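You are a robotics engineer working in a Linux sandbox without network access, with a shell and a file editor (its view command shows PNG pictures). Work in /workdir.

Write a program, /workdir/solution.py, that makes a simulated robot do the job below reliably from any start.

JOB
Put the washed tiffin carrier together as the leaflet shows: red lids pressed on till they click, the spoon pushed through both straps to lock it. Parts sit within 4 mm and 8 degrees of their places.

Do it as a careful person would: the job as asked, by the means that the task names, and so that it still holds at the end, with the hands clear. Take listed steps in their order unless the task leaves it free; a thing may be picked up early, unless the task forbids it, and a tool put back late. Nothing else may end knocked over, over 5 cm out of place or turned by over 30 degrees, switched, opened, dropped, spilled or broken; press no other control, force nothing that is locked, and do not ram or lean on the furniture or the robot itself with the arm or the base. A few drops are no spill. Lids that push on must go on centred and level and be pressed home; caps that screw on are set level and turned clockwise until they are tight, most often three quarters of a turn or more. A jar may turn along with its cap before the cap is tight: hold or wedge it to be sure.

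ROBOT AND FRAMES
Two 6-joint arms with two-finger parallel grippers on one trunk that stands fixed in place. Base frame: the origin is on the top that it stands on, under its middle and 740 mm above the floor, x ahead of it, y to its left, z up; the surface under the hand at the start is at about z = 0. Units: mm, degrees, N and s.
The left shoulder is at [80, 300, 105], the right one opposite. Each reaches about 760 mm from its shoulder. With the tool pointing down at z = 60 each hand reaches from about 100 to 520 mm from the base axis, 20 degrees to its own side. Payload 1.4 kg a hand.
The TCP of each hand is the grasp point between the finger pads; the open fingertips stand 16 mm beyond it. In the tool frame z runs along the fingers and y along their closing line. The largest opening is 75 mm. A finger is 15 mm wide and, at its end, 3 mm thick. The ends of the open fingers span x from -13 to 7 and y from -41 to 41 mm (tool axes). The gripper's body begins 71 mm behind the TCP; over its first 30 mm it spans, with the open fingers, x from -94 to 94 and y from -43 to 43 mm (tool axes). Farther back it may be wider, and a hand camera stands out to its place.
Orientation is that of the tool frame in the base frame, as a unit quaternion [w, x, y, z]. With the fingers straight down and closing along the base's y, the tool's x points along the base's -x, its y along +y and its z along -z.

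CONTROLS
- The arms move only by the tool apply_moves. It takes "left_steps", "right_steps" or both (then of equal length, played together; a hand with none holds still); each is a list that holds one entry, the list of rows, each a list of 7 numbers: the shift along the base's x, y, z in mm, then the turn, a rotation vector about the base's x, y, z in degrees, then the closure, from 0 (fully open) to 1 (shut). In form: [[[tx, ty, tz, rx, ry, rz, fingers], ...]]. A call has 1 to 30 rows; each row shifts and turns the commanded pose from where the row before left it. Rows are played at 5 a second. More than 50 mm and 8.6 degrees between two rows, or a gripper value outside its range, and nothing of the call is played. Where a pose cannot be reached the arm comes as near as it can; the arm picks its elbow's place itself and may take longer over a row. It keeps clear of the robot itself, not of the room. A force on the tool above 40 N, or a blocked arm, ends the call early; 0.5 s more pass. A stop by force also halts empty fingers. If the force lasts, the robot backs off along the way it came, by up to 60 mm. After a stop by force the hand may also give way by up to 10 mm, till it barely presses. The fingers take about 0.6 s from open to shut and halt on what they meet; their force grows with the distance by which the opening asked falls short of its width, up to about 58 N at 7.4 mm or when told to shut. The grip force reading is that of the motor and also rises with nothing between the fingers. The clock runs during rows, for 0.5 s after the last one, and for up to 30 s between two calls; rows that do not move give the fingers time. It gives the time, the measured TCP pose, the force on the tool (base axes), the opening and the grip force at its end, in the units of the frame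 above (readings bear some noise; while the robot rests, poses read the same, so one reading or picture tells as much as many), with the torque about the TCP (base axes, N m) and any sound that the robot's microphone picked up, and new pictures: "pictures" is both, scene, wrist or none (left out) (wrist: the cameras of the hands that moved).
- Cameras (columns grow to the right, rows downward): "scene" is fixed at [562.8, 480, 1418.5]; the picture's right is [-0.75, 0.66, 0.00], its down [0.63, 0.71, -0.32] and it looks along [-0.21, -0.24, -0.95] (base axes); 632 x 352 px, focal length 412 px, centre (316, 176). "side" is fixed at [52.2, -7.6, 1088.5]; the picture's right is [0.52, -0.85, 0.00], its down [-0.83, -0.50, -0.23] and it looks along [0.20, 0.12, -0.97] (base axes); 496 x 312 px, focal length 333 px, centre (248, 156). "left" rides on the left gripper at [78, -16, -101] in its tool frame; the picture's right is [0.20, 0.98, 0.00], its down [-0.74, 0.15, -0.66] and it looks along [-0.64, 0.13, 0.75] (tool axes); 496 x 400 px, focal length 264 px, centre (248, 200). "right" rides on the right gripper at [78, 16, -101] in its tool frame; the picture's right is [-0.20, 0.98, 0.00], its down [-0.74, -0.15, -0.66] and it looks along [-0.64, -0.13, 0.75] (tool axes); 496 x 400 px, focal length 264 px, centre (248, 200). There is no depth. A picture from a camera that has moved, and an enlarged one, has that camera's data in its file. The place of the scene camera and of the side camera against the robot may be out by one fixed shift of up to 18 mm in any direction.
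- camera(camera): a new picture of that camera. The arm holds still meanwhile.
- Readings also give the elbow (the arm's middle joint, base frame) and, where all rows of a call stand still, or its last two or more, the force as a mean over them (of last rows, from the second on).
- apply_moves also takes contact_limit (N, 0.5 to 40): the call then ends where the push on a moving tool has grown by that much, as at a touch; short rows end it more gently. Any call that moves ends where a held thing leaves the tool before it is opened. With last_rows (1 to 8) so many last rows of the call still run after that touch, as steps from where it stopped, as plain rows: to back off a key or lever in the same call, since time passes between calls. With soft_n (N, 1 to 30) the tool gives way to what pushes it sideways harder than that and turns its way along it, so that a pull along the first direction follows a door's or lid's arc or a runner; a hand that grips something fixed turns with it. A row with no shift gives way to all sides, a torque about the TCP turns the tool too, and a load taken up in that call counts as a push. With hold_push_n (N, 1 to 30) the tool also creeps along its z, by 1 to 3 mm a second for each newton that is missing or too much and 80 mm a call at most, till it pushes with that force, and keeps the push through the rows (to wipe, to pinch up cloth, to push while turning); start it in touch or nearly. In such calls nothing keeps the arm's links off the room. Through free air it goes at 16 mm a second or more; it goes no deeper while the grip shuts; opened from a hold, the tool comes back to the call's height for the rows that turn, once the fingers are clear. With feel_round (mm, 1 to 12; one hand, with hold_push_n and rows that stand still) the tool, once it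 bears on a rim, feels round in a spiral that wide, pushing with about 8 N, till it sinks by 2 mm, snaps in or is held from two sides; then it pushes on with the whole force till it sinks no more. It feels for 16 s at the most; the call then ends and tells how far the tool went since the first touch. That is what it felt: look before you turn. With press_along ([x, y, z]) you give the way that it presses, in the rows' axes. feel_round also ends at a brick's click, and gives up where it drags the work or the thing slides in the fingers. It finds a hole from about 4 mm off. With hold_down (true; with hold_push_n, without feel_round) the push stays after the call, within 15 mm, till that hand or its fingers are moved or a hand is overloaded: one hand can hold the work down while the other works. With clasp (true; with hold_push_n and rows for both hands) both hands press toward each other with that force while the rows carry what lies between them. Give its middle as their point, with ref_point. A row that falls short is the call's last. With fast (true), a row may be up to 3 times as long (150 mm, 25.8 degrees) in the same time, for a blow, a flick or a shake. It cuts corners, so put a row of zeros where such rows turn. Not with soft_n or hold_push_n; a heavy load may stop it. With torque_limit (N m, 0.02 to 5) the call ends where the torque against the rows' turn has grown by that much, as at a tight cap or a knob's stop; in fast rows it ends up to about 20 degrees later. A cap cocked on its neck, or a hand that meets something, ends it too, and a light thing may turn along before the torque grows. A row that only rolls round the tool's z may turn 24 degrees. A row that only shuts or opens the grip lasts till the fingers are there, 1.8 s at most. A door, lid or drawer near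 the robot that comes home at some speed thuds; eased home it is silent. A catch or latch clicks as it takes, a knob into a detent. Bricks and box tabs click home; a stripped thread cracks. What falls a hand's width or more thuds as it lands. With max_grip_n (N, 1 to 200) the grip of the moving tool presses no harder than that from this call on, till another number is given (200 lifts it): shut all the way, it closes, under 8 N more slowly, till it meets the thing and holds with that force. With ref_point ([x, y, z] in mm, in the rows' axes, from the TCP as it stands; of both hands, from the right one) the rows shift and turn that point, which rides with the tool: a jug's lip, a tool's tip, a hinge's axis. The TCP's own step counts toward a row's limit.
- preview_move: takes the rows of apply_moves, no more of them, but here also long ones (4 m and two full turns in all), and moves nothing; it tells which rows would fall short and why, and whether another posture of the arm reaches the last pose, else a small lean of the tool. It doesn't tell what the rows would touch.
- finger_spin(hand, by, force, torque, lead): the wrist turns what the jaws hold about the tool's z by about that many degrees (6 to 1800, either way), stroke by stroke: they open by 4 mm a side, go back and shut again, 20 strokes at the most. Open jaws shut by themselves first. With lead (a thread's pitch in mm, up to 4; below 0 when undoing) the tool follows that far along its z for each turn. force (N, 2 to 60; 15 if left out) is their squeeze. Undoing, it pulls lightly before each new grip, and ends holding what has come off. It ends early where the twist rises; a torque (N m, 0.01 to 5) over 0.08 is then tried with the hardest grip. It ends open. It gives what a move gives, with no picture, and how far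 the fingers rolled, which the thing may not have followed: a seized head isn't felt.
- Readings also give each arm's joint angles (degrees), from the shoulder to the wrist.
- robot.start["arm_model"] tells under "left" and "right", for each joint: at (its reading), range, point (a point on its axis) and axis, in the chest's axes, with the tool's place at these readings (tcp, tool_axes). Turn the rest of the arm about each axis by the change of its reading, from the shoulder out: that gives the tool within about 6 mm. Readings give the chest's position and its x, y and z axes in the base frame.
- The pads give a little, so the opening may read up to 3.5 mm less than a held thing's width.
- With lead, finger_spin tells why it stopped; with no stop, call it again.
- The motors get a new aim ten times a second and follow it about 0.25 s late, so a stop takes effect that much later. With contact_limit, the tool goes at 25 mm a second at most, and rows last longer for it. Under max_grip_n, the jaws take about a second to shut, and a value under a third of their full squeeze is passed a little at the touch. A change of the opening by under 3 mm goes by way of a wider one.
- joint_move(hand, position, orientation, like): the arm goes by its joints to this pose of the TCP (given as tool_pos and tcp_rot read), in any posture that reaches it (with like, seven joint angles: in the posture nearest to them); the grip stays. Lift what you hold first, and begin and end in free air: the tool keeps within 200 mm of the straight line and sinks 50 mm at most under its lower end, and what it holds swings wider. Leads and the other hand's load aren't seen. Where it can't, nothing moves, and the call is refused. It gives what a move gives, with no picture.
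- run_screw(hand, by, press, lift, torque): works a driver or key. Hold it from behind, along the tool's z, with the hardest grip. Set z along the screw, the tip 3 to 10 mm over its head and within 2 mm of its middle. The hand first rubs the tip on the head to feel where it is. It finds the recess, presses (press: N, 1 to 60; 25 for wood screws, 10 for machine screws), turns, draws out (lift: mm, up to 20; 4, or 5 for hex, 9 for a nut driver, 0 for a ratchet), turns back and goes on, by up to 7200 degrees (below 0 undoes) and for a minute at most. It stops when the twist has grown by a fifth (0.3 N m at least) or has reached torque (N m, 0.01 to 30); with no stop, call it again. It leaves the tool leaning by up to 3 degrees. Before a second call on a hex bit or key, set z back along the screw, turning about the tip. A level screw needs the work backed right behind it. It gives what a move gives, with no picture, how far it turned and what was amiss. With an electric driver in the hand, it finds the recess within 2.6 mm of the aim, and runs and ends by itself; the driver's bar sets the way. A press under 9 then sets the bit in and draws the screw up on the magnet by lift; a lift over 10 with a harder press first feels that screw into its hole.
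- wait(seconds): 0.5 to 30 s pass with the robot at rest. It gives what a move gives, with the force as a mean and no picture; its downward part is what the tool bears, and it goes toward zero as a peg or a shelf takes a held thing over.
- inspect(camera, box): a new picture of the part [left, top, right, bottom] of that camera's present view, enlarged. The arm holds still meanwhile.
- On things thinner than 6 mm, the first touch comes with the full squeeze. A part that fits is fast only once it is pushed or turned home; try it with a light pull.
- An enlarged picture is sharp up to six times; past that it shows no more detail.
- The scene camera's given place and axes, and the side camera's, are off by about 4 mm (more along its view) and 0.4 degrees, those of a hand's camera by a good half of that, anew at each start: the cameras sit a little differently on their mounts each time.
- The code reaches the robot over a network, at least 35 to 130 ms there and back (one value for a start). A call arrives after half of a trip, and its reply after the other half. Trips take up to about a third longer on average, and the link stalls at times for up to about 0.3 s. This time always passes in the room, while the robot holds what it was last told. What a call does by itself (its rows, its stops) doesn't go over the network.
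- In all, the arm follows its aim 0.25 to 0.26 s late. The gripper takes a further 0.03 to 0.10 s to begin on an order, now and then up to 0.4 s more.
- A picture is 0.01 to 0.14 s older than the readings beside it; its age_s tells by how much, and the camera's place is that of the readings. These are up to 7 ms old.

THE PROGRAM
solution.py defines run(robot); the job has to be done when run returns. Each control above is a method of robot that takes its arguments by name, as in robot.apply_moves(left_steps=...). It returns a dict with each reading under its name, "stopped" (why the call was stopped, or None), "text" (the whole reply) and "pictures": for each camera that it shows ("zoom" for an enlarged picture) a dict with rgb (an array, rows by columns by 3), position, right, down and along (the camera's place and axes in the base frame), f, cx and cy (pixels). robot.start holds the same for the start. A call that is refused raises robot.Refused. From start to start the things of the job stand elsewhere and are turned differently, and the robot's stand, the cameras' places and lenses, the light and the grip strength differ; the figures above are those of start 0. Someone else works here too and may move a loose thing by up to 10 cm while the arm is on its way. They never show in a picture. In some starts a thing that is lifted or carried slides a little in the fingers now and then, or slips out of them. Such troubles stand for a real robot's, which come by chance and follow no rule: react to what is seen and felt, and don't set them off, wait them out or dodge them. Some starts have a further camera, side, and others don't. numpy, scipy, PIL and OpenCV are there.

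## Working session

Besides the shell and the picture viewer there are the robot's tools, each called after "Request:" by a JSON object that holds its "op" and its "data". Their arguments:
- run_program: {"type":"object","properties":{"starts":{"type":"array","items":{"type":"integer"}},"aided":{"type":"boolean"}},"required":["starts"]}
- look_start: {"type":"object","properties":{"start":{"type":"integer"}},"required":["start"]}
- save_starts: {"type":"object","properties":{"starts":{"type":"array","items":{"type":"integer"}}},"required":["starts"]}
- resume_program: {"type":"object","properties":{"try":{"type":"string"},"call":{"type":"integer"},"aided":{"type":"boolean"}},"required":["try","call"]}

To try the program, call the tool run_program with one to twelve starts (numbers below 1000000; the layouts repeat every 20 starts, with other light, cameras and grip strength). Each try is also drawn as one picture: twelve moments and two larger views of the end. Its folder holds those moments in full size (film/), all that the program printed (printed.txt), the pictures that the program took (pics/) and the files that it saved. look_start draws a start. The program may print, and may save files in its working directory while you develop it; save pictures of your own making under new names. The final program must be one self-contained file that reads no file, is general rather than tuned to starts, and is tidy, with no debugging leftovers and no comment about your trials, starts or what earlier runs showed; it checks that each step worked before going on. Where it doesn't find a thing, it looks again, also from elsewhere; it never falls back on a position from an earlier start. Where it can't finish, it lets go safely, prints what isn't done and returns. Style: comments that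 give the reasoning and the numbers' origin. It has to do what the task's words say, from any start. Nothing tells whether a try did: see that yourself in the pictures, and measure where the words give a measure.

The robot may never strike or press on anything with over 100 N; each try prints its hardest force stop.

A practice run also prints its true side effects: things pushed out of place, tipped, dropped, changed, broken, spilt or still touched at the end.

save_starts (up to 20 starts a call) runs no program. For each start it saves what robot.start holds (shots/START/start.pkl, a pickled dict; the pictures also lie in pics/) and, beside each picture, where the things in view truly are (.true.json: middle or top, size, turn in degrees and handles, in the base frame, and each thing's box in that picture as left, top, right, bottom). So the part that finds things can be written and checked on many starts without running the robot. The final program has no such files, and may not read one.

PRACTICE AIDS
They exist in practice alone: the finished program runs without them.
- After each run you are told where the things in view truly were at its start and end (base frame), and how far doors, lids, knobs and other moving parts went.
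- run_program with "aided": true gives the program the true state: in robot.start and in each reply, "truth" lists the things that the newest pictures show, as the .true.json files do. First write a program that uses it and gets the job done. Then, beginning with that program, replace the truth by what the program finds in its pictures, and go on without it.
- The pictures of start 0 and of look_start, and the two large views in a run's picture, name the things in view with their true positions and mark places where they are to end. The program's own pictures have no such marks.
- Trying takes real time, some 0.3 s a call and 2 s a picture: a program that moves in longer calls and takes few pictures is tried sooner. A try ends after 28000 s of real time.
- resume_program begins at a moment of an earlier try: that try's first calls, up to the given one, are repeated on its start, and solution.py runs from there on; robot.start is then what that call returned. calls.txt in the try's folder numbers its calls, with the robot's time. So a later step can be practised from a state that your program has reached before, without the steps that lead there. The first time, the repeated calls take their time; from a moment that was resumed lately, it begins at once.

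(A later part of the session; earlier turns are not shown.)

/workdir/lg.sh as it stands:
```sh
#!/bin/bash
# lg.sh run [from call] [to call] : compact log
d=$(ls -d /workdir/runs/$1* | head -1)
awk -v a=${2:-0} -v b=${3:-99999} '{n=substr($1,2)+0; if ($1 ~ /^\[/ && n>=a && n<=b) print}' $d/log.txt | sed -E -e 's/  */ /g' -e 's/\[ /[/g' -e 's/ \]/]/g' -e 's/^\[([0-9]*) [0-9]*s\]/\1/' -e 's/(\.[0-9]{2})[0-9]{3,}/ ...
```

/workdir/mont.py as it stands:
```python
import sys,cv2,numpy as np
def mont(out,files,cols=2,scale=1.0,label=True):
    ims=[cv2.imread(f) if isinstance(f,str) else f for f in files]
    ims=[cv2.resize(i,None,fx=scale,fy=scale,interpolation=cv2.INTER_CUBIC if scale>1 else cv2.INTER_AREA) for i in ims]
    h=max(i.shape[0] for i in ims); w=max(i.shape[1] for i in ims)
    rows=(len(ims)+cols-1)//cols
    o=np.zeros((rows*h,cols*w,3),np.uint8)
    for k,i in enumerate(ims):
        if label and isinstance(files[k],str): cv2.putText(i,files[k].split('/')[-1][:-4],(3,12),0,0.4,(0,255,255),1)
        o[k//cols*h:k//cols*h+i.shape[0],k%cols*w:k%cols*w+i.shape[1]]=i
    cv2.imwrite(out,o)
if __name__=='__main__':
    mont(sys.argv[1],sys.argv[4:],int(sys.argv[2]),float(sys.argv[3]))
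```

```bash
cd /workdir && cat vs.py | head -30; S=1.3 C=3 python3 vs.py 030_start62 393 399 412 417 && cp tmp/a.png tmp/b.png; S=1.3 C=3 python3 vs.py 030_start66 513 517 529 539 558 562
```

```text
# vs.py run n1 n2 ... : draw the logged fits (green matched, red unmatched; blue = guess when no fit) -> tmp/a.png
import sys,glob,pickle,cv2,numpy as np,os
from mont import mont
d=glob.glob(f'/workdir/runs/{sys.argv[1]}*')[0]; f=open(d+'/sees.pkl','rb'); R=[]
while True:
    try: R.append(pickle.load(f))
    except EOFError: break
files=[p for p in sorted(glob.glob(d+'/pics/*.png'),key=lambda p:int(os.path.basename(p).split('_')[0])) if not os.path.basename(p).startswith('000')]
s=float(os.environ.get('S',1.5)); ims=[]
for n in map(int,sys.argv[2:]):
    rs=[r for r in R if r['n']==n]
    if not rs: continue
    im=cv2.resize(cv2.imread(files[rs[0]['pic']-1]),None,fx=s,fy=s,interpolation=cv2.INTER_CUBIC)
    for r in rs if not os.environ.get('RAW') else ():
        if r['pixels'] is not None:
            for p,m in zip(r['pixels'],r['matched']): cv2.circle(im,tuple((((p+.5)*s-.5)*16).round().astype(int).tolist()),9,(0,255,0) if m>.5 else (0,0,255),-1,cv2.LINE_AA,4)
        if not r['ok']:
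            for p in r['guessed']: cv2.circle(im,tuple((((p+.5)*s-.5)*16).round().astype(int).tolist()),9,(255,128,0),-1,cv2.LINE_AA,4)
    cv2.putText(im,str(n),(3,14),0,.5,(0,255,255)); ims.append(im)
if os.path.exists('/workdir/tmp/a.png'): os.remove('/workdir/tmp/a.png')
mont('/workdir/tmp/a.png',ims,min(int(os.environ.get('C',2)),len(ims)))
```

View /workdir/tmp/b.png

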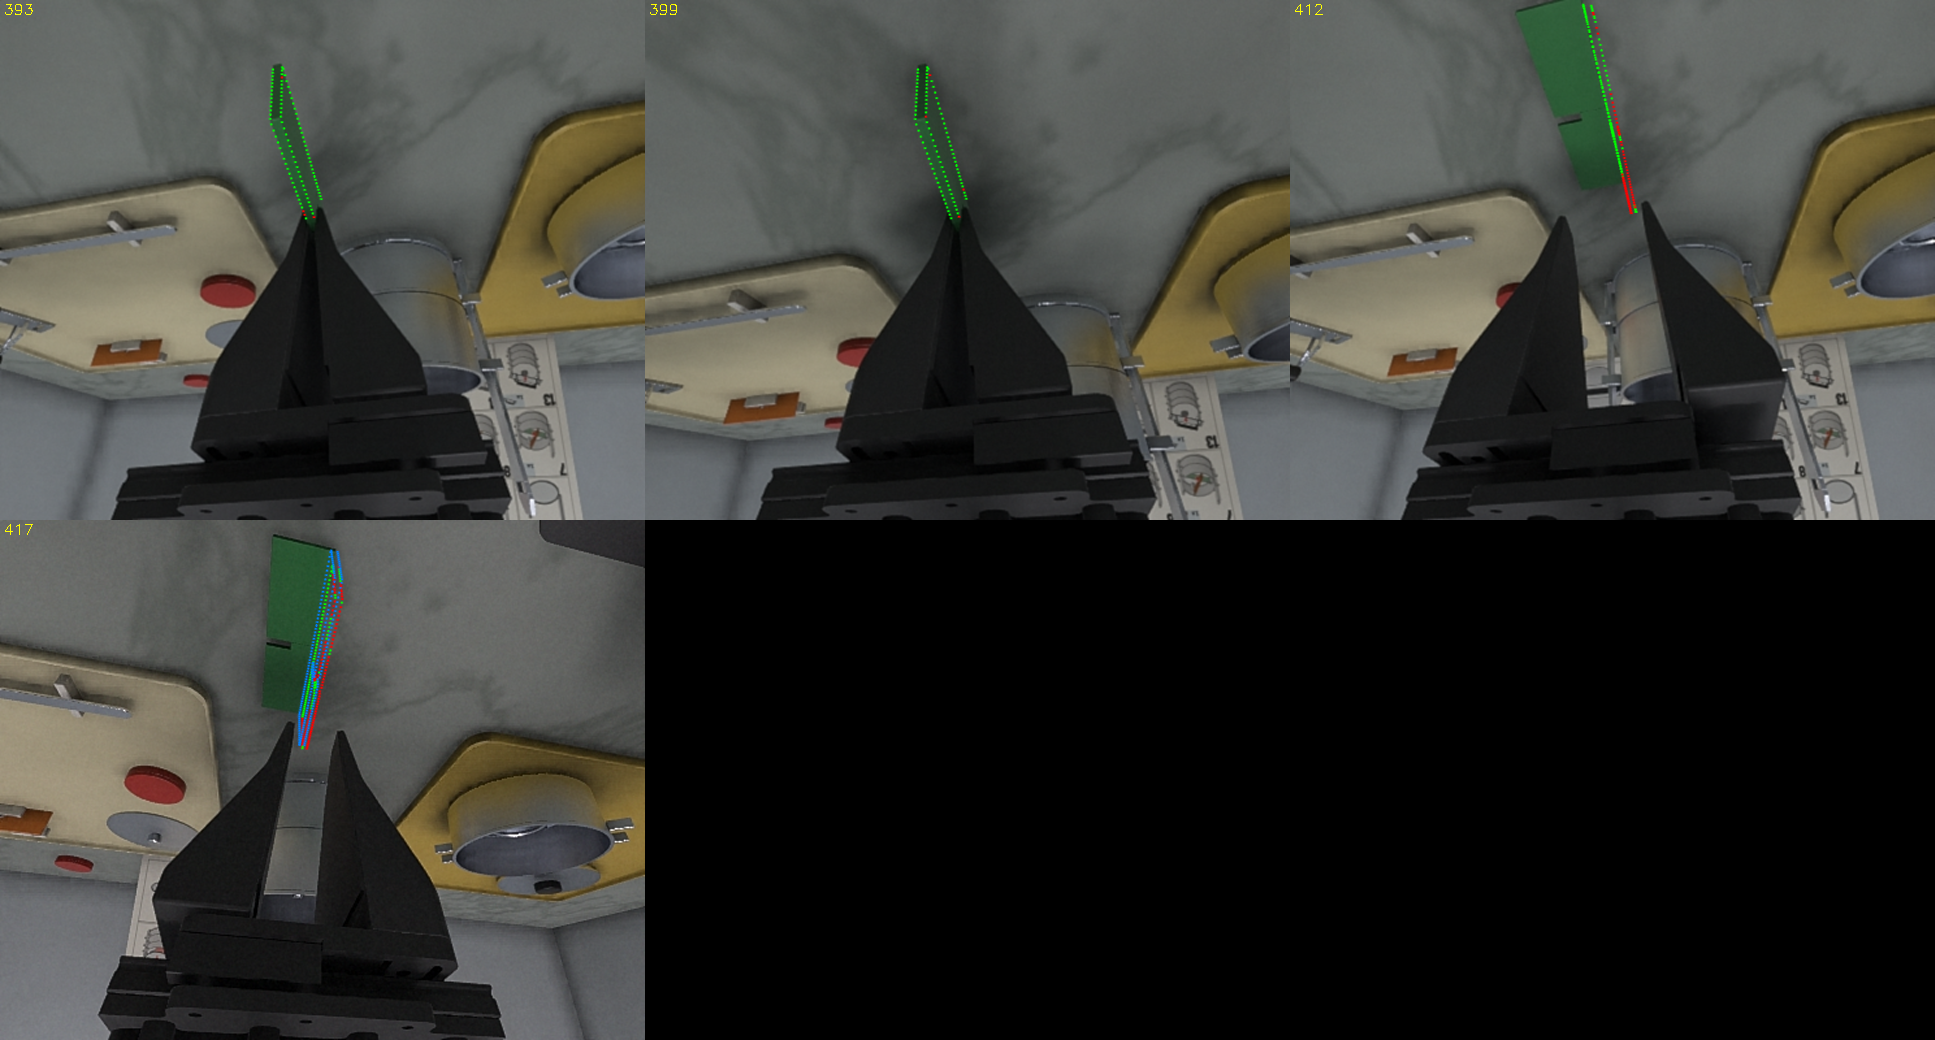

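View /workdir/tmp/a.png

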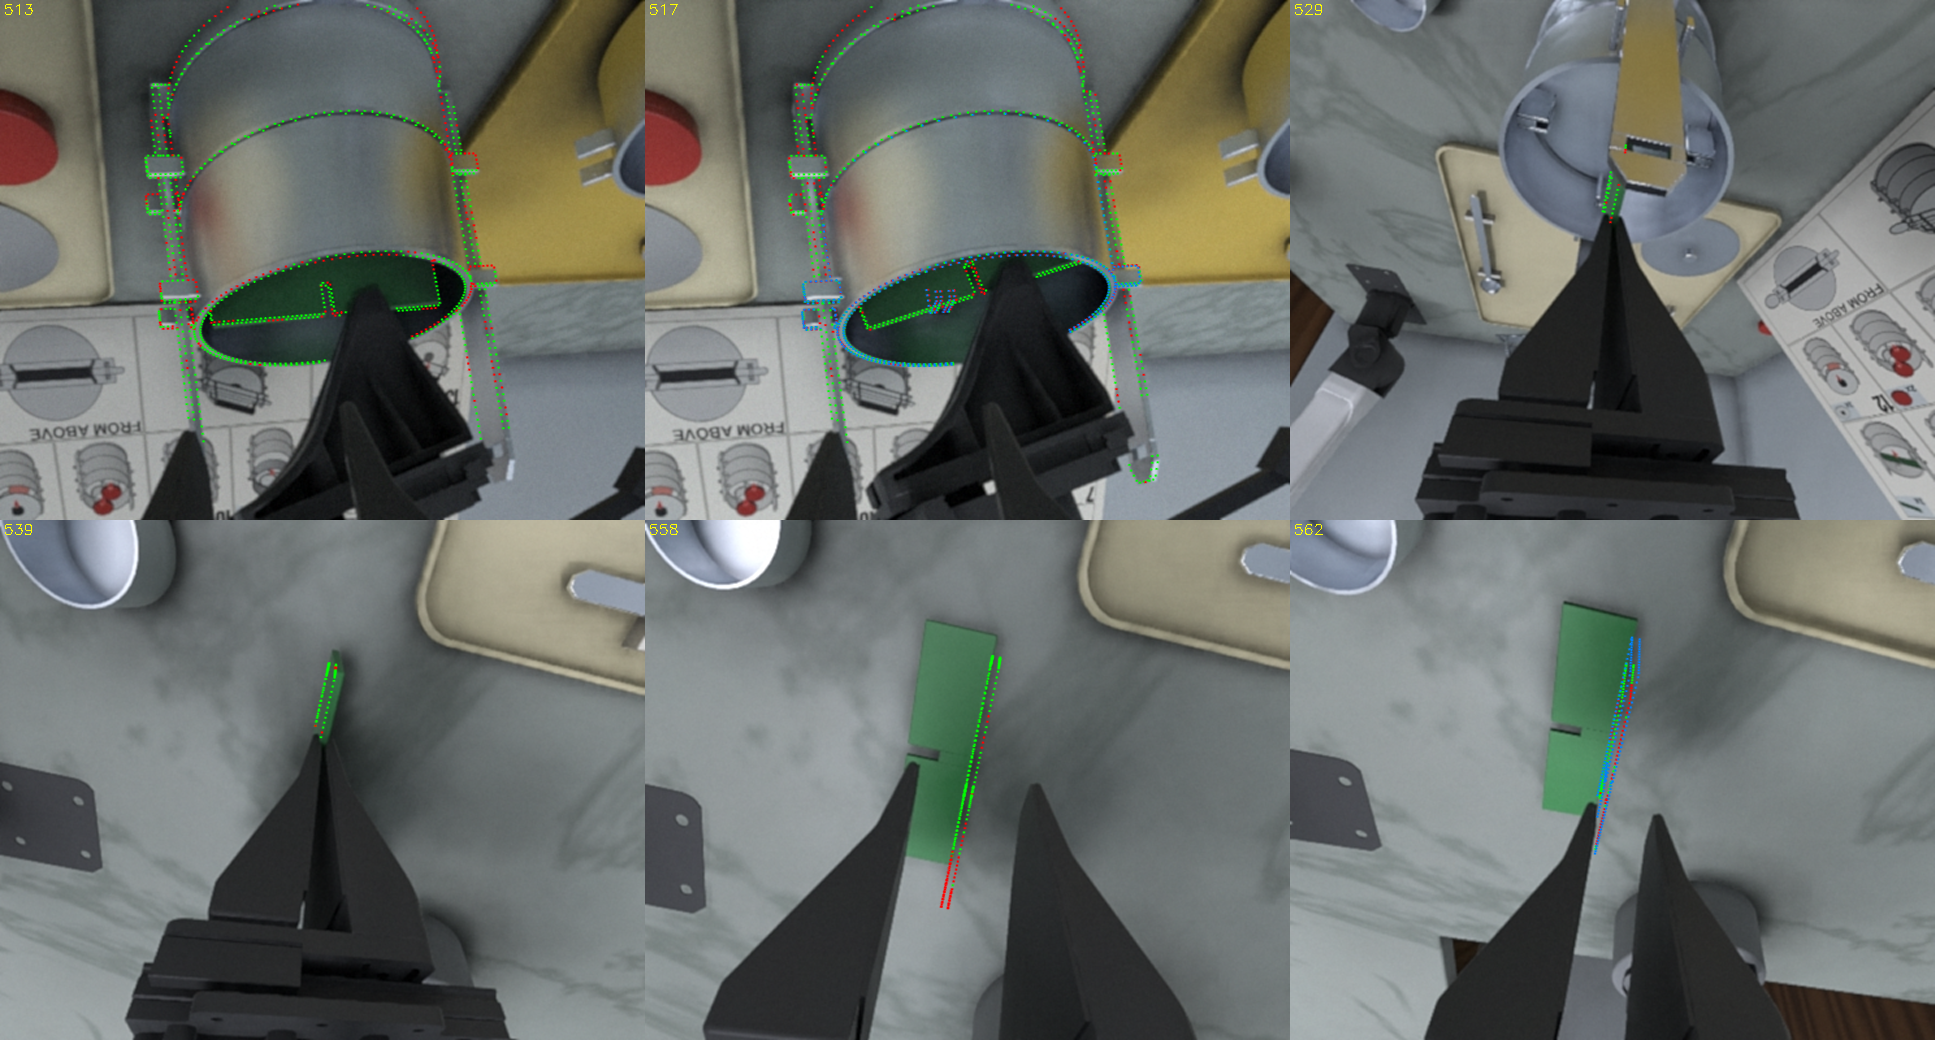

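```bash
cd /workdir && for d in runs/030_start* runs/027_start*; do echo "== $d"; awk '/PUT long divider/{p=1} /PUT flat lid/{p=0} p' $d/log.txt | grep -E "PUT|PLACE|enter|slid|TROUBLE|after|see .*divider: .*\[.*1[0-9]\.[0-9] .*sd" | sed -E -e 's/  */ /g' -e 's/\[ /[/g' -e 's/ \]/]/g' -e 's/^\[([0-9]*) [0-9]*s\]/\1/' | grep -vE "PUT|PLACE| see " | cut -c1-120 | head -24; done 2>&1 | head -230
```

```text
== runs/030_start60
395 after True [-0.07 5.04 0.59 0.26]
443 enter 26.0 0 False [22.18 0.78 0.7 0.43] [0.77 -0.12 22. 0.67 -0.2 0.43]
455 after True [-1.56 1.71 28.14 5.51]
455 TROUBLE the long divider doesn't sit right
476 TROUBLE the left hand doesn't get to where it is sent
495 TROUBLE the left hand doesn't get to where it is sent
512 TROUBLE the fingers met something on their way to the long divider
533 TROUBLE the left hand doesn't get to where it is sent
550 TROUBLE the fingers met something on their way to the long divider
583 slid [-0.38 -0.84 2.88 3.04 0.14 1.22]
583 TROUBLE the long divider has slid too far in the hand
614 enter 26.0 0 True [25.38 0.69 1. 0.29] [0.67 -0.16 25.02 0.92 -0.39 -0.29]
628 enter 26.0 1 True [25.33 1.22 0.79 0.03] [0.73 -0.99 25.05 0.73 -0.3 -0.03]
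644 enter 26.0 2 True [26.25 1.31 0.91 0.42] [1.24 0.42 25.91 0.83 0.38 -0.43]
659 enter 26.0 3 True [26.02 1.58 0.64 0.12] [-0.43 -1.52 25.9 0.63 0.13 -0.12]
675 enter 26.0 4 False [22.31 0.28 0.7 0.12] [-0.04 0.28 22.14 0.67 0.19 0.12]
686 after True [0.1 0.12 0.07 0.33]
730 after True [-0.04 1.25 0.66 0.31]
774 enter 26.0 0 False [25.53 1.59 1.54 0.16] [1.47 -0.62 24.3 -0.12 -1.54 0.16]
789 enter 26.0 1 True [28.16 0.56 0.86 0.35] [-0.55 0.06 27.49 0.21 -0.83 0.35]
805 enter 26.0 2 True [25.5 1.87 1.32 0.43] [1.83 -0.41 24.45 0.21 -1.31 0.44]
818 enter 26.0 3 True [28.05 0.57 0.99 0.56] [-0.52 -0.21 27.27 0.19 -0.97 -0.56]
832 enter 26.0 4 True [25.95 1.01 0.51 0.48] [-0.62 0.79 25.56 0.16 -0.49 -0.47]
845 enter 26.0 5 True [28. 0.69 0.91 0.81] [0.31 -0.61 27.27 0.07 -0.9 0.81]
== runs/030_start61
518 after True [-0.38 2.31 5.32 0.37]
567 enter 26.0 0 True [24.42 1.25 1.19 0.04] [1.05 0.69 23.36 0.22 -1.17 0.04]
585 enter 26.0 1 False [23.77 1.32 1.71 0.43] [1.23 0.47 22.24 -0.18 -1.7 0.43]
589 slid [-2.78 0.16 1.11 2.3 12.41 2.38]
592 TROUBLE the long divider has slid too far in the hand
599 TROUBLE the long divider sits badly in the hand
623 after True [-0.08 0.68 0.13 0.11]
670 enter 26.0 0 False [24.98 0.52 1.61 0.26] [0.5 0.14 23.52 0.09 -1.61 0.27]
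689 enter 26.0 1 False [23.93 1.28 1.24 0.05] [1.15 0.56 22.81 -0.14 -1.23 -0.05]
693 slid [-4.12 -0.39 0.32 0.75 11.71 1.6]
696 TROUBLE the long divider has slid too far in the hand
703 TROUBLE the long divider sits badly in the hand
729 after True [-0.05 0.93 0.06 0.87]
773 enter 26.0 0 False [21.84 0.52 0.31 0.29] [-0.45 -0.26 21.69 -0.26 0.17 0.29]
785 after True [0.09 0.05 0.1 0.88]
826 after True [-0.07 0.67 0.58 0.7]
875 enter 26.0 0 False [21.32 0.41 0.3 0.13] [0.41 0.05 21.3 -0.3 -0.03 0.13]
898 enter 14.0 0 False [11.28 0.49 0.33 0.21] [0.48 -0.07 11.05 -0.17 -0.28 -0.21]
909 after True [-0.03 0.07 0.34 0.47]
== runs/030_start62
412 after True [-0.09 1.72 5.95 0.11]
417 TROUBLE the long divider isn't where it was
437 TROUBLE the long divider isn't where it was
451 TROUBLE the long divider isn't where it was
471 TROUBLE the long divider isn't where it was
491 TROUBLE the long divider isn't where it was
505 TROUBLE the long divider isn't where it was
529 TROUBLE the long divider isn't where it was
543 TROUBLE the long divider isn't where it was
== runs/030_start63
467 after True [-0.05 1.58 0.25 0.25]
509 enter 26.0 0 True [24.8 0.58 0.45 0.] [0.17 -0.56 24.75 -0.44 -0.05 0.]
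523 enter 26.0 1 False [21.85 0.32 0.13 0.2] [0.15 0.29 21.82 0.12 -0.03 0.2]
534 after True [0.02 0.29 0.1 3.76]
582 enter 26.0 0 False [18.42 0.22 0.2 0.39] [0.19 0.11 18.37 -0.19 0.06 0.39]
605 enter 14.0 0 False [8.74 0.54 0.5 0.42] [0.49 -0.23 8.54 -0.44 -0.25 0.42]
616 after True [0.01 0.04 0.05 0.44]
== runs/030_start64
443 enter 26.0 0 False [22.97 1.61 0.29 0.31] [0.94 -1.3 22.74 0.15 0.26 -0.31]
456 after True [0.12 0.19 0.19 0.06]
497 enter 26.0 0 True [28.24 2.81 0.78 0.09] [2.63 0.98 27.63 -0.19 -0.76 0.09]
517 enter 26.0 1 False [22.41 0.73 1.04 0.28] [-0.39 0.61 22.21 -1.01 0.25 0.28]
540 enter 14.0 0 False [10.58 0.25 0.62 0.02] [0.04 0.25 10.39 -0.57 0.24 -0.01]
551 after True [0.02 0.25 0.05 0.13]
== runs/030_start65
508 after True [-0.18 4.76 6.25 0.61]
536 slid [-1.54 0.49 3.2 -0.01 -0.66 -0.14]
556 enter 26.0 0 True [25.39 0.77 1.24 0.19] [-0.09 0.76 24.28 0.14 -1.23 0.2]
576 enter 26.0 1 False [24.52 0.63 1.85 0.45] [0.07 0.63 22.85 0.01 -1.85 0.45]
596 enter 26.0 2 False [22.03 0.73 0.77 0.32] [0.72 0.07 21.59 -0.6 -0.48 0.32]
609 after True [0.36 0.33 0.2 0.07]
651 after True [-0.06 1.22 0.16 0.11]
709 enter 26.0 0 False [22.52 1.35 0.31 0.19] [1.14 0.73 22.43 -0.28 0.11 0.19]
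732 enter 14.0 0 False [10.34 0.91 0.49 0.05] [0.86 -0.3 10.05 -0.34 0.36 -0.05]
743 after True [0.04 0.22 0.02 0.]
== runs/030_start66
395 after True [-0.02 1.52 0.1 0.3]
442 enter 26.0 0 True [26.54 1.46 0.96 0.09] [-0.57 -1.35 26.14 -0.85 -0.45 0.09]
459 enter 26.0 1 True [24.77 0.76 0.26 0.18] [-0.75 0.13 24.74 -0.26 0.03 0.18]
475 enter 26.0 2 True [26.32 2.39 0.58 0.13] [-0.86 2.23 25.98 -0.45 -0.37 0.12]
495 enter 26.0 3 True [24.71 0.89 0.87 0.36] [-0.88 -0.08 23.93 -0.12 0.86 0.36]
513 enter 26.0 4 False [23.58 0.79 0.79 0.08] [-0.78 -0.08 22.88 -0.19 0.77 -0.08]
517 slid [-3.43 0.35 1.27 2.33 13.72 3.03]
520 TROUBLE the long divider has slid too far in the hand
527 TROUBLE the long divider sits badly in the hand
532 slid [0.66 0.16 -2.18 1.85 12.32 -1.91]
558 after True [-0.02 0.78 0.08 1.17]
562 TROUBLE the long divider isn't where it was
678 TROUBLE the long divider isn't where it was
704 TROUBLE the long divider isn't where it was
715 TROUBLE the long divider isn't where it was
726 TROUBLE the long divider isn't where it was
737 TROUBLE the long divider isn't where it was
== runs/030_start67
535 enter 26.0 0 False [19.66 1.1 0.35 0.32] [-1.1 0.05 19.35 0. 0.35 0.32]
548 after True [-0.12 0.34 0.12 0.11]
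588 after True [-0.05 0.3 0.1 0.01]
635 enter 26.0 0 True [25.96 0.87 0.46 0.25] [-0.87 0.06 25.59 0.04 0.46 -0.25]
654 enter 26.0 1 False [23.03 1.26 0.02 0.28] [1.15 0.52 23.01 -0. -0.02 -0.28]
673 enter 14.0 0 False [11.02 0.47 0.13 0.1] [0.45 0.13 10.91 0.01 0.13 -0.1]
684 after True [0.04 0.22 0.11 0.27]
== runs/030_start68
404 after True [-0.03 0.66 0.08 0.05]
455 enter 26.0 0 True [26.21 1.71 0.17 0.26] [1.56 0.71 26.07 -0.05 0.16 -0.26]
470 enter 26.0 1 False [21.21 0.66 0.53 0.14] [-0.04 0.66 20.91 -0.4 0.34 -0.14]
483 after True [0.28 0.51 0.11 0.14]
527 after True [-0.04 0.56 0.04 0.27]
570 enter 26.0 0 True [28.13 1.64 0.31 0.08] [0.08 -1.64 27.99 0.25 0.18 0.08]
590 enter 26.0 1 False [22.56 0.48 0.87 0.19] [0.35 -0.33 22.13 0.68 0.54 0.19]
607 enter 14.0 0 True [13.73 1.26 0.59 0.15] [1.08 -0.65 13.69 0.59 0.05 0.15]
625 enter 14.0 1 False [10.1 0.39 1.07 0.19] [-0.39 0. 9.63 0.9 0.58 -0.2]
636 after True [-0.05 0.24 0.06 0.22]
== runs/030_start69
480 enter 26.0 0 True [25.49 1.38 0.64 0.09] [0.57 -1.26 24.93 -0.15 0.62 0.09]
500 enter 26.0 1 False [19.16 0.26 0.31 0.09] [0.25 0.03 18.92 0.16 0.26 -0.09]
512 after True [0.31 0.35 0.12 0.21]
559 enter 26.0 0 False [25.31 1.99 0.79 0.] [1.8 0.85 24.68 0.02 -0.79 0.]
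578 enter 26.0 1 True [23.29 2.28 1.97 0.89] [0.73 -2.16 23.13 -1.96 0.22 -0.88]
582 slid [-0.9 -0.33 -1.11 -3.19 -0.61 -0.48]
601 enter 14.0 0 False [9.23 2.25 1.72 0.7] [0.57 -2.17 9.21 -1.72 -0.02 -0.7]
614 after True [0.02 0.14 0.47 0.37]
== runs/027_start41
402 TROUBLE the right hand doesn't get to where it is sent
406 TROUBLE the long divider sits badly in the hand
442 after True [0.03 4.9 0.55 0.47]
486 enter 26.0 0 False [22.87 0.53 1.01 0.22] [-0.48 -0.22 22.29 0.79 -0.64 0.22]
497 after True [-0.09 0.11 0.3 2.8]
540 after True [-0.06 1.61 0.27 0.05]
568 slid [-2.04 0.22 2.61 -0.1 -0.73 0.42]
588 enter 26.0 0 True [25.7 1.9 1.87 0.] [1.81 -0.59 24.25 -0.46 -1.82 -0.]
608 enter 26.0 1 False [22.88 0.31 1.03 0.01] [0.14 0.28 22.21 -0.61 -0.83 0.01]
626 enter 14.0 0 True [14.18 0.17 1.39 0.08] [-0.05 -0.17 13.22 -0.7 -1.2 -0.09]
639 enter 14.0 1 True [14.2 0.17 1.3 0.16] [0.07 0.16 13.26 -0.56 -1.17 0.16]
657 enter 14.0 2 False [11.45 0.53 1.42 0.06] [0.24 0.47 10.49 -0.74 -1.21 -0.07]
668 after True [0.05 0.02 0.12 0.35]
== runs/027_start43
522 enter 26.0 0 False [24.65 1.2 1.13 0.07] [1. -0.66 24.13 -0.98 0.57 0.07]
539 enter 26.0 1 True [24.37 1.28 1.4 0.02] [1.12 -0.62 23.43 -0.93 1.05 -0.01]
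552 enter 26.0 2 True [27.6 1.82 0.58 0.04] [1.36 1.21 27.32 -0.49 0.31 0.04]
569 enter 26.0 3 True [24.64 0.23 0.98 0.16] [-0.22 0.07 23.96 -0.63 0.75 0.17]
586 enter 26.0 4 True [24.32 0.25 1.11 0.01] [0.23 -0.1 23.63 -0.8 0.77 -0.]
604 enter 26.0 5 False [24.39 0.98 1.27 0.37] [0.12 0.98 23.53 -0.84 0.96 -0.36]
619 enter 26.0 6 True [23.78 1.29 1.14 0.09] [0.92 -0.9 23.06 -0.83 0.79 0.1]
626 TROUBLE the long divider sticks on its way in
658 enter 26.0 0 False [22.65 1.87 0.45 0.02] [1.86 -0.06 22.27 -0.16 0.43 -0.02]
665 TROUBLE the long divider sticks on its way in
678 slid [0.43 -0.23 0.4 -0.45 -3.09 0.29]
691 after True [0. 0.81 0.12 1.]
737 enter 26.0 0 True [23.67 0.92 0.63 0.28] [0.73 0.56 23.39 -0.55 0.31 0.28]
750 after True [21.95 8.64 13.79 0.22]
750 TROUBLE the long divider doesn't sit right
801 after True [-0.05 1.24 0.6 0.3]
844 enter 26.0 0 True [25.77 2.06 0.74 1.43] [-0.96 1.82 25.32 -0.54 0.5 -1.42]
859 enter 26.0 1 True [23.13 1.72 0.72 0.03] [1.66 -0.45 22.74 -0.58 0.43 0.03]
866 TROUBLE the long divider sticks on its way in
880 slid [0.95 -0.16 0.51 -0.28 -3.66 0.33]
893 after True [-0.08 2.66 0.07 0.36]
936 enter 26.0 0 True [25.44 0.16 0.65 0.14] [-0.12 0.09 24.98 -0.41 0.5 -0.13]
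949 enter 26.0 1 False [18.19 0.81 0.6 0.21] [0.5 0.63 17.66 0.15 0.58 0.21]
959 after True [-0.37 0.45 0.14 0.61]
== runs/027_start44
515 enter 26.0 0 True [25.04 0.81 1.3 0.08] [0.81 -0.05 23.94 0.46 -1.21 0.09]
530 enter 26.0 1 True [26.05 1.39 0.07 0.94] [-1.35 0.33 26. 0.05 -0.05 -0.94]
548 enter 26.0 2 True [25.01 1.09 0.76 0.67] [1.09 0.09 24.33 -0.02 -0.76 0.67]
563 enter 26.0 3 True [25.25 1.28 0.44 1.03] [-1.27 0.13 25.17 0.43 -0.09 -1.03]
582 enter 26.0 4 False [24.62 0.69 0.9 0.32] [0.22 -0.65 23.82 0.09 -0.89 0.32]
597 enter 26.0 5 False [24.56 0.91 0.89 0.33] [0.91 -0.1 23.77 0.14 -0.88 0.33]
617 enter 26.0 6 False [19.95 0.64 0.66 0.79] [-0.07 -0.63 19.39 0.21 -0.62 -0.79]
631 after True [0.15 0.41 0.2 0.12]
680 enter 26.0 0 False [21.44 0.44 0.22 0.19] [-0.26 0.35 21.37 0.2 -0.09 0.19]
700 enter 14.0 0 False [9.76 0.66 0.55 0.11] [0.37 0.54 9.76 0.55 0. -0.11]
711 after True [0.05 0.23 0.07 0.33]
== runs/027_start47
426 enter 26.0 0 True [24.87 0.46 1.34 0.28] [-0.45 -0.06 23.73 -0.45 1.26 -0.28]
446 enter 26.0 1 False [21.79 0.38 0.8 0.27] [0.27 0.26 21.17 -0.41 0.69 -0.27]
458 after True [-0.19 0.22 0.17 0.23]
509 enter 26.0 0 True [26.22 0.75 0.62 0.48] [-0.19 0.73 26.09 -0.6 -0.17 0.48]
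527 enter 26.0 1 False [20.6 1.15 0.98 0.02] [0.75 0.87 20.04 -0.68 -0.7 -0.02]
548 enter 14.0 0 False [7.56 0.72 0.61 0.05] [0.67 0.27 7.42 -0.58 -0.18 -0.05]
559 after True [0. 0.24 0.06 0.06]
== runs/027_start48
396 after True [0.13 4.43 8.42 1.26]
417 TROUBLE the long divider sits badly in the hand
420 TROUBLE the long divider sits badly in the hand
445 after True [-0.06 2.69 0.09 0.12]
483 slid [-1.71 0.17 2.51 0.17 -1.34 0.57]
495 enter 26.0 0 False [20.96 0.74 0.61 0.04] [0.22 0.7 20.79 -0.59 -0.18 -0.05]
507 after True [-0.06 0.05 0.18 0.43]
550 after True [-0.08 3.25 0.22 0.14]
579 slid [-2.37 0.24 2.98 0.03 -0.9 0.35]
601 enter 26.0 0 False [23.02 0.44 0.86 0.04] [0.25 -0.36 22.44 -0.47 0.72 -0.04]
622 enter 14.0 0 True [13.89 0.86 0.68 0.03] [0.82 -0.25 13.59 -0.57 0.38 -0.03]
641 enter 14.0 1 False [9.93 0.56 0.99 0.05] [0.52 0.19 9.17 -0.31 0.95 -0.05]
652 after True [0.04 0.03 0.04 0.29]
== runs/027_start50
== runs/027_start52
477 after True [1.74 4.02 4.9 0.18]
482 TROUBLE the long divider isn't where it was
493 TROUBLE the long divider isn't where it was
505 TROUBLE the long divider isn't where it was
516 TROUBLE the long divider isn't where it was
552 TROUBLE the long divider isn't where it was
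563 TROUBLE the long divider isn't where it was
582 TROUBLE the long divider isn't where it was
805 TROUBLE the long divider isn't where it was
== runs/027_start54
478 after True [-0.04 1.3 0.74 0.09]
529 enter 26.0 0 False [21.73 0.25 0.71 0.14] [0.09 -0.23 21.21 0.4 -0.58 0.14]
540 after True [0.01 0.14 0.1 0.25]
584 after True [-0.03 2.37 0.7 0.22]
638 enter 26.0 0 False [22.81 0.97 1.22 0.07] [-0.49 0.83 22.13 -0.88 -0.85 0.06]
655 enter 14.0 0 False [9.8 0.18 1.02 0.04] [-0.11 0.14 9.19 -0.68 -0.76 0.03]
666 after True [0.03 0.01 0.36 0.3]
== runs/027_start56
459 enter 26.0 0 False [21.39 0.83 0.59 0.06] [0.21 -0.8 20.87 0.18 -0.57 -0.05]
471 after True [-0.18 0.27 0.2 0.29]
519 enter 26.0 0 False [21.04 0.44 0.86 0.57] [-0.01 -0.44 20.77 0.79 0.34 0.57]
542 enter 14.0 0 False [10.09 0.75 0.82 0.36] [0.14 0.74 9.89 0.78 0.25 -0.37]
554 after True [0.04 0.19 0.19 0.08]
== runs/027_start59
406 enter 26.0 0 False [23.18 0.91 0.46 0.15] [-0.38 -0.82 23.03 0.43 -0.17 -0.15]
418 after True [-0.08 0.09 0.14 0.32]
469 enter 26.0 0 False [21.69 0.51 0.6 0.18] [-0.06 0.51 21.22 0.13 0.59 0.18]
489 enter 14.0 0 False [10.02 0.24 0.42 0.01] [0.23 0.07 9.69 0.03 0.42 0.01]
```

```bash
cd /workdir && grep -E "thud|slipped|left the" runs/02[5-9]*/log.txt runs/030*/log.txt | cut -c1-260; sed -n 1,216p src/b_shapes1.py | grep -n -A14 -E "def (deep_tin|divider|holder)_shape"; grep -nE "^[A-Z_, ]+ = " src/b_shapes1.py
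```

```text
runs/025_start23/log.txt:[506 619s]   reply {'stopped': 'stopped in row 4 (left hand): the held thing left the tool; the commanded pose is now the measured one', 'stopped in row 4 (left hand)': 'the held thing left the tool; the commanded pose is now the measu
runs/027_start47/log.txt:[845 1092s]   reply {'heard': 'thud'}
runs/027_start59/log.txt:[780 1046s]   reply {'heard': 'thud'}
56:def deep_tin_shape():
57-    """Each groove is two cheeks with a stop between them; the long divider's lie on the strap line."""
58-    shape = tin_shape(DEEP_TIN)
59-    for yaw, mouth in ((0, 46), (90, 40), (180, 46), (270, 40)):
60-        groove = Shape().box((mouth + 7.2, 57), (-2.2, 2.2), (TIN_FLOOR, GROOVE_TOP))
61-        for side in BOTH:
62-            groove.block((mouth, 57), (side * 2.2, side * 4.6), (TIN_FLOOR, GROOVE_TOP), "inner")
63-        shape.include(groove, upright(0, 0, 0, yaw))
64-    return shape
65-
66-
67-def pot_shape():
68-    shape = Shape(Tube(22.1, 1.7, POT_HEIGHT - 0.2, floor=True))
69-    shape.circle(22.5, POT_HEIGHT, "rim", spacing=2).circle(21.3, POT_HEIGHT, "rim", spacing=2)
70-    return shape.circle(22.5, 1.5, "wall").flank((0, 0, 2), (0, 0, POT_HEIGHT - 1), 22.5, "wall", 2)
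--
88:def divider_shape(length, notch_up):
89-    half, top = length / 2, DIVIDER_HEIGHT
90-    open_edge, shut_edge = (top, 0) if notch_up else (0, top)
91-    outline = [(-half, shut_edge), (half, shut_edge), (half, open_edge), (2.1, open_edge), (2.1, top / 2),
92-               (-2.1, top / 2), (-2.1, open_edge), (-half, open_edge), (-half, shut_edge)]
93-    shape = Shape().box((-half, half), (-1.5, 1.5), (shut_edge, top / 2))
94-    for side in BOTH:
95-        shape.line(*[(x, side * 1.5, z) for x, z in outline], label="rim", spacing=2)
96-        shape.box((side * 2.1, side * half), (-1.5, 1.5), (0, top))
97-    return shape
98-
99-
100-def handle_shape():
101-    shape = Shape(Placed(Tube(7.7, -46, 46, floor=True, roof=True), pose((0, 0, 48), (0, 90, 0))))
102-    shape.flank((-46, 0, 48), (46, 0, 48), 8, "bar").block((-75.5, 75.5), (-16, 16), (0, 4), "plate", shortest=5)
--
165:def holder_shape():
166-    """The two cheeks between which a divider stands."""
167-    return Shape().box((-20, 20), (1.8, 6), (0, 11)).box((-20, 20), (-6, -1.8), (0, 11))
168-
169-
170-def rests_shape():
171-    """The two blocks on which the spoon lies, in the spoon's axes."""
172-    zs = (-SPOON_REST, -SHAFT / 2)
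173-    return Shape().box((-63, -57), (-15, 15), zs).box((52, 58), (-15, 15), zs)
174-
175-
176-def tray_shape(x, y):
177-    """A tray that reaches this far from its middle; its corners are rounded."""
178-    shape = Shape().box((-x, x), (-y, y), (0, TRAY_FLOOR))
179-    for side in BOTH:
7:BOTH = (-1, 1)
8:STRAP_IN, STRAP_OUT, STRAP_TOP = 65.3, 68.0, 184.0
9:WINDOW_LOW, WINDOW_HIGH = 167.0, 173.0
10:TIN_RADIUS, TIN_INSIDE = 60.0, 57.4
11:TIN_FOOT, TIN_FLOOR = 5.0, 4.0  # the narrow foot that nests in the tier below; the floor's level
12:WELL_TIN, DEEP_TIN = 48.0, 57.0  # heights
13:WELL = 29.5  # the two wells lie this far to either side of the strap line
14:POT_HEIGHT, POT_LID_HEIGHT, POT_LID_SKIRT = 30.0, 10.5, 7.0
15:DIVIDER_HEIGHT, GROOVE_TOP = 28.0, 30.0
16:TRAY_FLOOR, TRAY_RIM, SPOON_REST = 4.0, 10.0, 11.0
114:SPOON_TIP, SPOON_NECK, SPOON_BOWL = -100.5, 50.0, 80.5  # along the spoon; its weight lies short of the neck
115:SHAFT = 2.0  # its thickness
155:RAIL = Hull(corners((-94, 12), (-43, 43), (-86, -66)))
190:LEAFLET = np.array([(0, -210, 0), (0, 210, 0), (125, 210, 268), (125, -210, 268)], float)
191:WALL_AHEAD, WALL_ASIDE, TABLE_EDGE = 200.0, 590.0, -620.0
192:BETWEEN_TRAYS = np.array([-180.0, -10.0, 0.0])
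205:KEEP_OUT = [Rod((0, 0, 60), (-110, 0, 540), 46)] + [
```

```bash
cd /workdir && W=130 ./lg.sh 030_start60 443 478 | grep -v "see .* \(frame\|two-well\|red lid\)"; W=130 ./lg.sh 030_start60 686 1100 | grep -E "enter|TROUBLE|after|slid|way|watch"; S=1.3 C=3 python3 vs.py 030_start60 447 455 461 686 789 805
```

```text
443 see 443 deep tin: OK 0.82/1/316 0.80/0/316 [-0.1 -0.4 0.1 0. -0. -0.] sd [0.4 0.5 0.2]
443 see 443 long divider: OK 0.82/1/119 0.84/2/119 [0.2 -0. -0.2 0. -0.2 0.] sd [0.3 0.4 0.3]
443 enter 26.0 0 False [22.18 0.78 0.7 0.43] [0.77 -0.12 22. 0.67 -0.2 0.43]
444 glide l z=60.7 miss [0. 0. 0.6] 0.1 F [2. -2. 2.] 
446 see 446 deep tin: OK 0.74/2/369 0.74/0/367 [0.1 0. -0.2 -0. 0.1 -0.2] sd [0.4 0.4 0.4]
447 see 447 deep tin: OK 0.77/1/343 0.78/0/339 [-0.1 -0.1 -0. 0. -0. -0.2] sd [0.6 0.7 0.6]
447 see 447 long divider: OK 0.76/2/81 0.75/3/80 [-0.2 0. 0.4 0.1 0.2 -0.1] sd [0.3 0.4 0.4]
451 glide l z=126.9 miss [-2.1 0.6 -1.2] 0.2 F [-2. 2. -2.] 
452 glide l z=156.9 miss [-1.2 0.7 -0.4] 0.3 F [-4. 2. -3.] 
455 see 455 deep tin: OK 0.77/5/459 0.77/3/460 [-1.7 1. -0.7 0.3 0.2 -0.3] sd [1. 0.9 0.8]
455 see 455 long divider: OK 0.72/6/125 0.97/18/110 [0.7 -1.6 -4.7 -28.1 2. 6.2] sd [0.4 0.5 0.5]
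455 after True [-1.56 1.71 28.14 5.51]
455 TROUBLE the long divider doesn't sit right
457 glide l z=209.2 miss [-2.3 1. -0.9] 0.5 F [-1. 1. -4.] 
458 glide l z=229.2 miss [-1.3 1.1 -0.] 0.2 F [-1. 2. -3.] 
458 fetch long divider left lack 1.39 seat [-1.81 -inf] [349.15 148.73 46.96] tilt 9.99 [-27.56 0. 34.97]
458 PICK left long divider
461 see 461 deep tin: OK 0.75/1/532 0.76/1/533 [0.2 0.2 -0.2 -0.1 0.1 0.] sd [0.9 0.9 0.7]
461 see 461 long divider: NO 0.84/35/125 [0.3 -4. 0.4 11.5 -0.8 -5.9] sd [0.6 4. 0.5]
465 see 465 long divider: NO None None sd [0.9 4. 0.8]
466 glide l z=139.2 miss [-2.6 1.2 -0.7] 0.3 F [3. -1. 2.] 
467 glide l z=139.2 miss [-1.7 0.1 0.3] 0.2 F [6. -3. 2.] 
468 glide l z=125.1 miss [1.5 -0.1 0.4] 0.3 F [5. -1. 2.] 
469 glide l z=111.1 miss [1.1 -0.3 -0.5] 0.2 F [2. -1. 2.] 
470 glide l z=97.0 miss [0.1 0.1 -1.3] 0.1 F [1. 1. 2.] 
472 see 472 long divider: NO None None sd [0.9 4. 0.8]
473 glide l z=82.2 miss [2. -1.1 -8.8] 0.3 F [1. -2. 25.] 
474 glide l z=79.2 miss [2.2 -1. -8.7] 0.3 F [2. -0. 26.] 
475 glide l z=79.2 miss [1.4 -1.9 -8.8] 0.3 F [-1. 0. 26.] 
476 glide l z=79.2 miss [2.1 -1.2 -8.5] 0.3 F [-1. -0. 27.] 
476 TROUBLE the left hand doesn't get to where it is sent
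478 glide l z=108.0 miss [-0. 0.8 1.1] 0.3 F [-1. 1. -2.] 
686 after True [0.1 0.12 0.07 0.33]
705 way 0 0 12.0
730 after True [-0.04 1.25 0.66 0.31]
749 way 3 0 10.96
752 way 3 0 11.00
753 watch 47 0.42
774 enter 26.0 0 False [25.53 1.59 1.54 0.16] [1.47 -0.62 24.3 -0.12 -1.54 0.16]
789 enter 26.0 1 True [28.16 0.56 0.86 0.35] [-0.55 0.06 27.49 0.21 -0.83 0.35]
805 enter 26.0 2 True [25.5 1.87 1.32 0.43] [1.83 -0.41 24.45 0.21 -1.31 0.44]
818 enter 26.0 3 True [28.05 0.57 0.99 0.56] [-0.52 -0.21 27.27 0.19 -0.97 -0.56]
832 enter 26.0 4 True [25.95 1.01 0.51 0.48] [-0.62 0.79 25.56 0.16 -0.49 -0.47]
845 enter 26.0 5 True [28. 0.69 0.91 0.81] [0.31 -0.61 27.27 0.07 -0.9 0.81]
857 enter 26.0 6 True [27.84 1.36 0.59 0.23] [-0.56 -1.24 27.36 0.03 -0.59 -0.23]
873 enter 26.0 7 True [26.18 2.04 0.81 0.35] [0.66 1.93 25.65 0.45 -0.67 0.35]
885 enter 26.0 8 True [27.07 2.41 0.26 0.08] [0.35 -2.39 26.87 -0.05 -0.25 -0.08]
899 enter 26.0 9 True [26. 1.67 0.5 0.52] [-1.16 1.19 25.62 0.15 -0.48 -0.52]
915 enter 26.0 10 True [25.94 1.42 0.6 0.78] [0.47 -1.34 25.47 0.14 -0.59 0.78]
933 enter 26.0 11 True [25.44 1.56 0.51 0.39] [0.25 1.54 25.17 0.37 -0.35 0.39]
946 enter 26.0 12 True [27.8 1.1 1.04 0.09] [0.17 -1.09 26.99 0.21 -1.02 -0.09]
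964 enter 26.0 13 True [25.98 0.67 0.49 0.89] [-0.11 0.66 25.61 0.16 -0.46 -0.89]
978 enter 26.0 14 True [26.32 0.91 0.84 2.01] [0.91 0.08 25.66 0.09 -0.83 2.01]
995 enter 26.0 15 True [27.83 1.61 0.82 1.35] [0.41 -1.56 27.19 0.19 -0.8 -1.35]
999 TROUBLE the short divider doesn't go into its place
1007 way 3 0 8.93
1010 way 3 0 8.88
1011 watch 48 0.44
1032 enter 26.0 0 True [25.27 1.56 1.04 0.05] [1.31 -0.86 24.44 -0.02 -1.04 0.05]
1049 enter 26.0 1 True [25.05 2.01 1.43 0.07] [1.92 -0.59 23.92 0.17 -1.42 0.07]
1067 enter 26.0 2 True [28.37 2.91 1.45 0.47] [2.76 0.9 27.21 0.14 -1.44 0.47]
1081 enter 26.0 3 True [25.85 1.4 0.25 0.33] [-1.12 -0.83 25.65 -0.03 -0.25 -0.33]
1095 enter 26.0 4 True [25.63 0.89 0.24 0.67] [-0.7 0.55 25.44 0.07 -0.23 -0.67]
```

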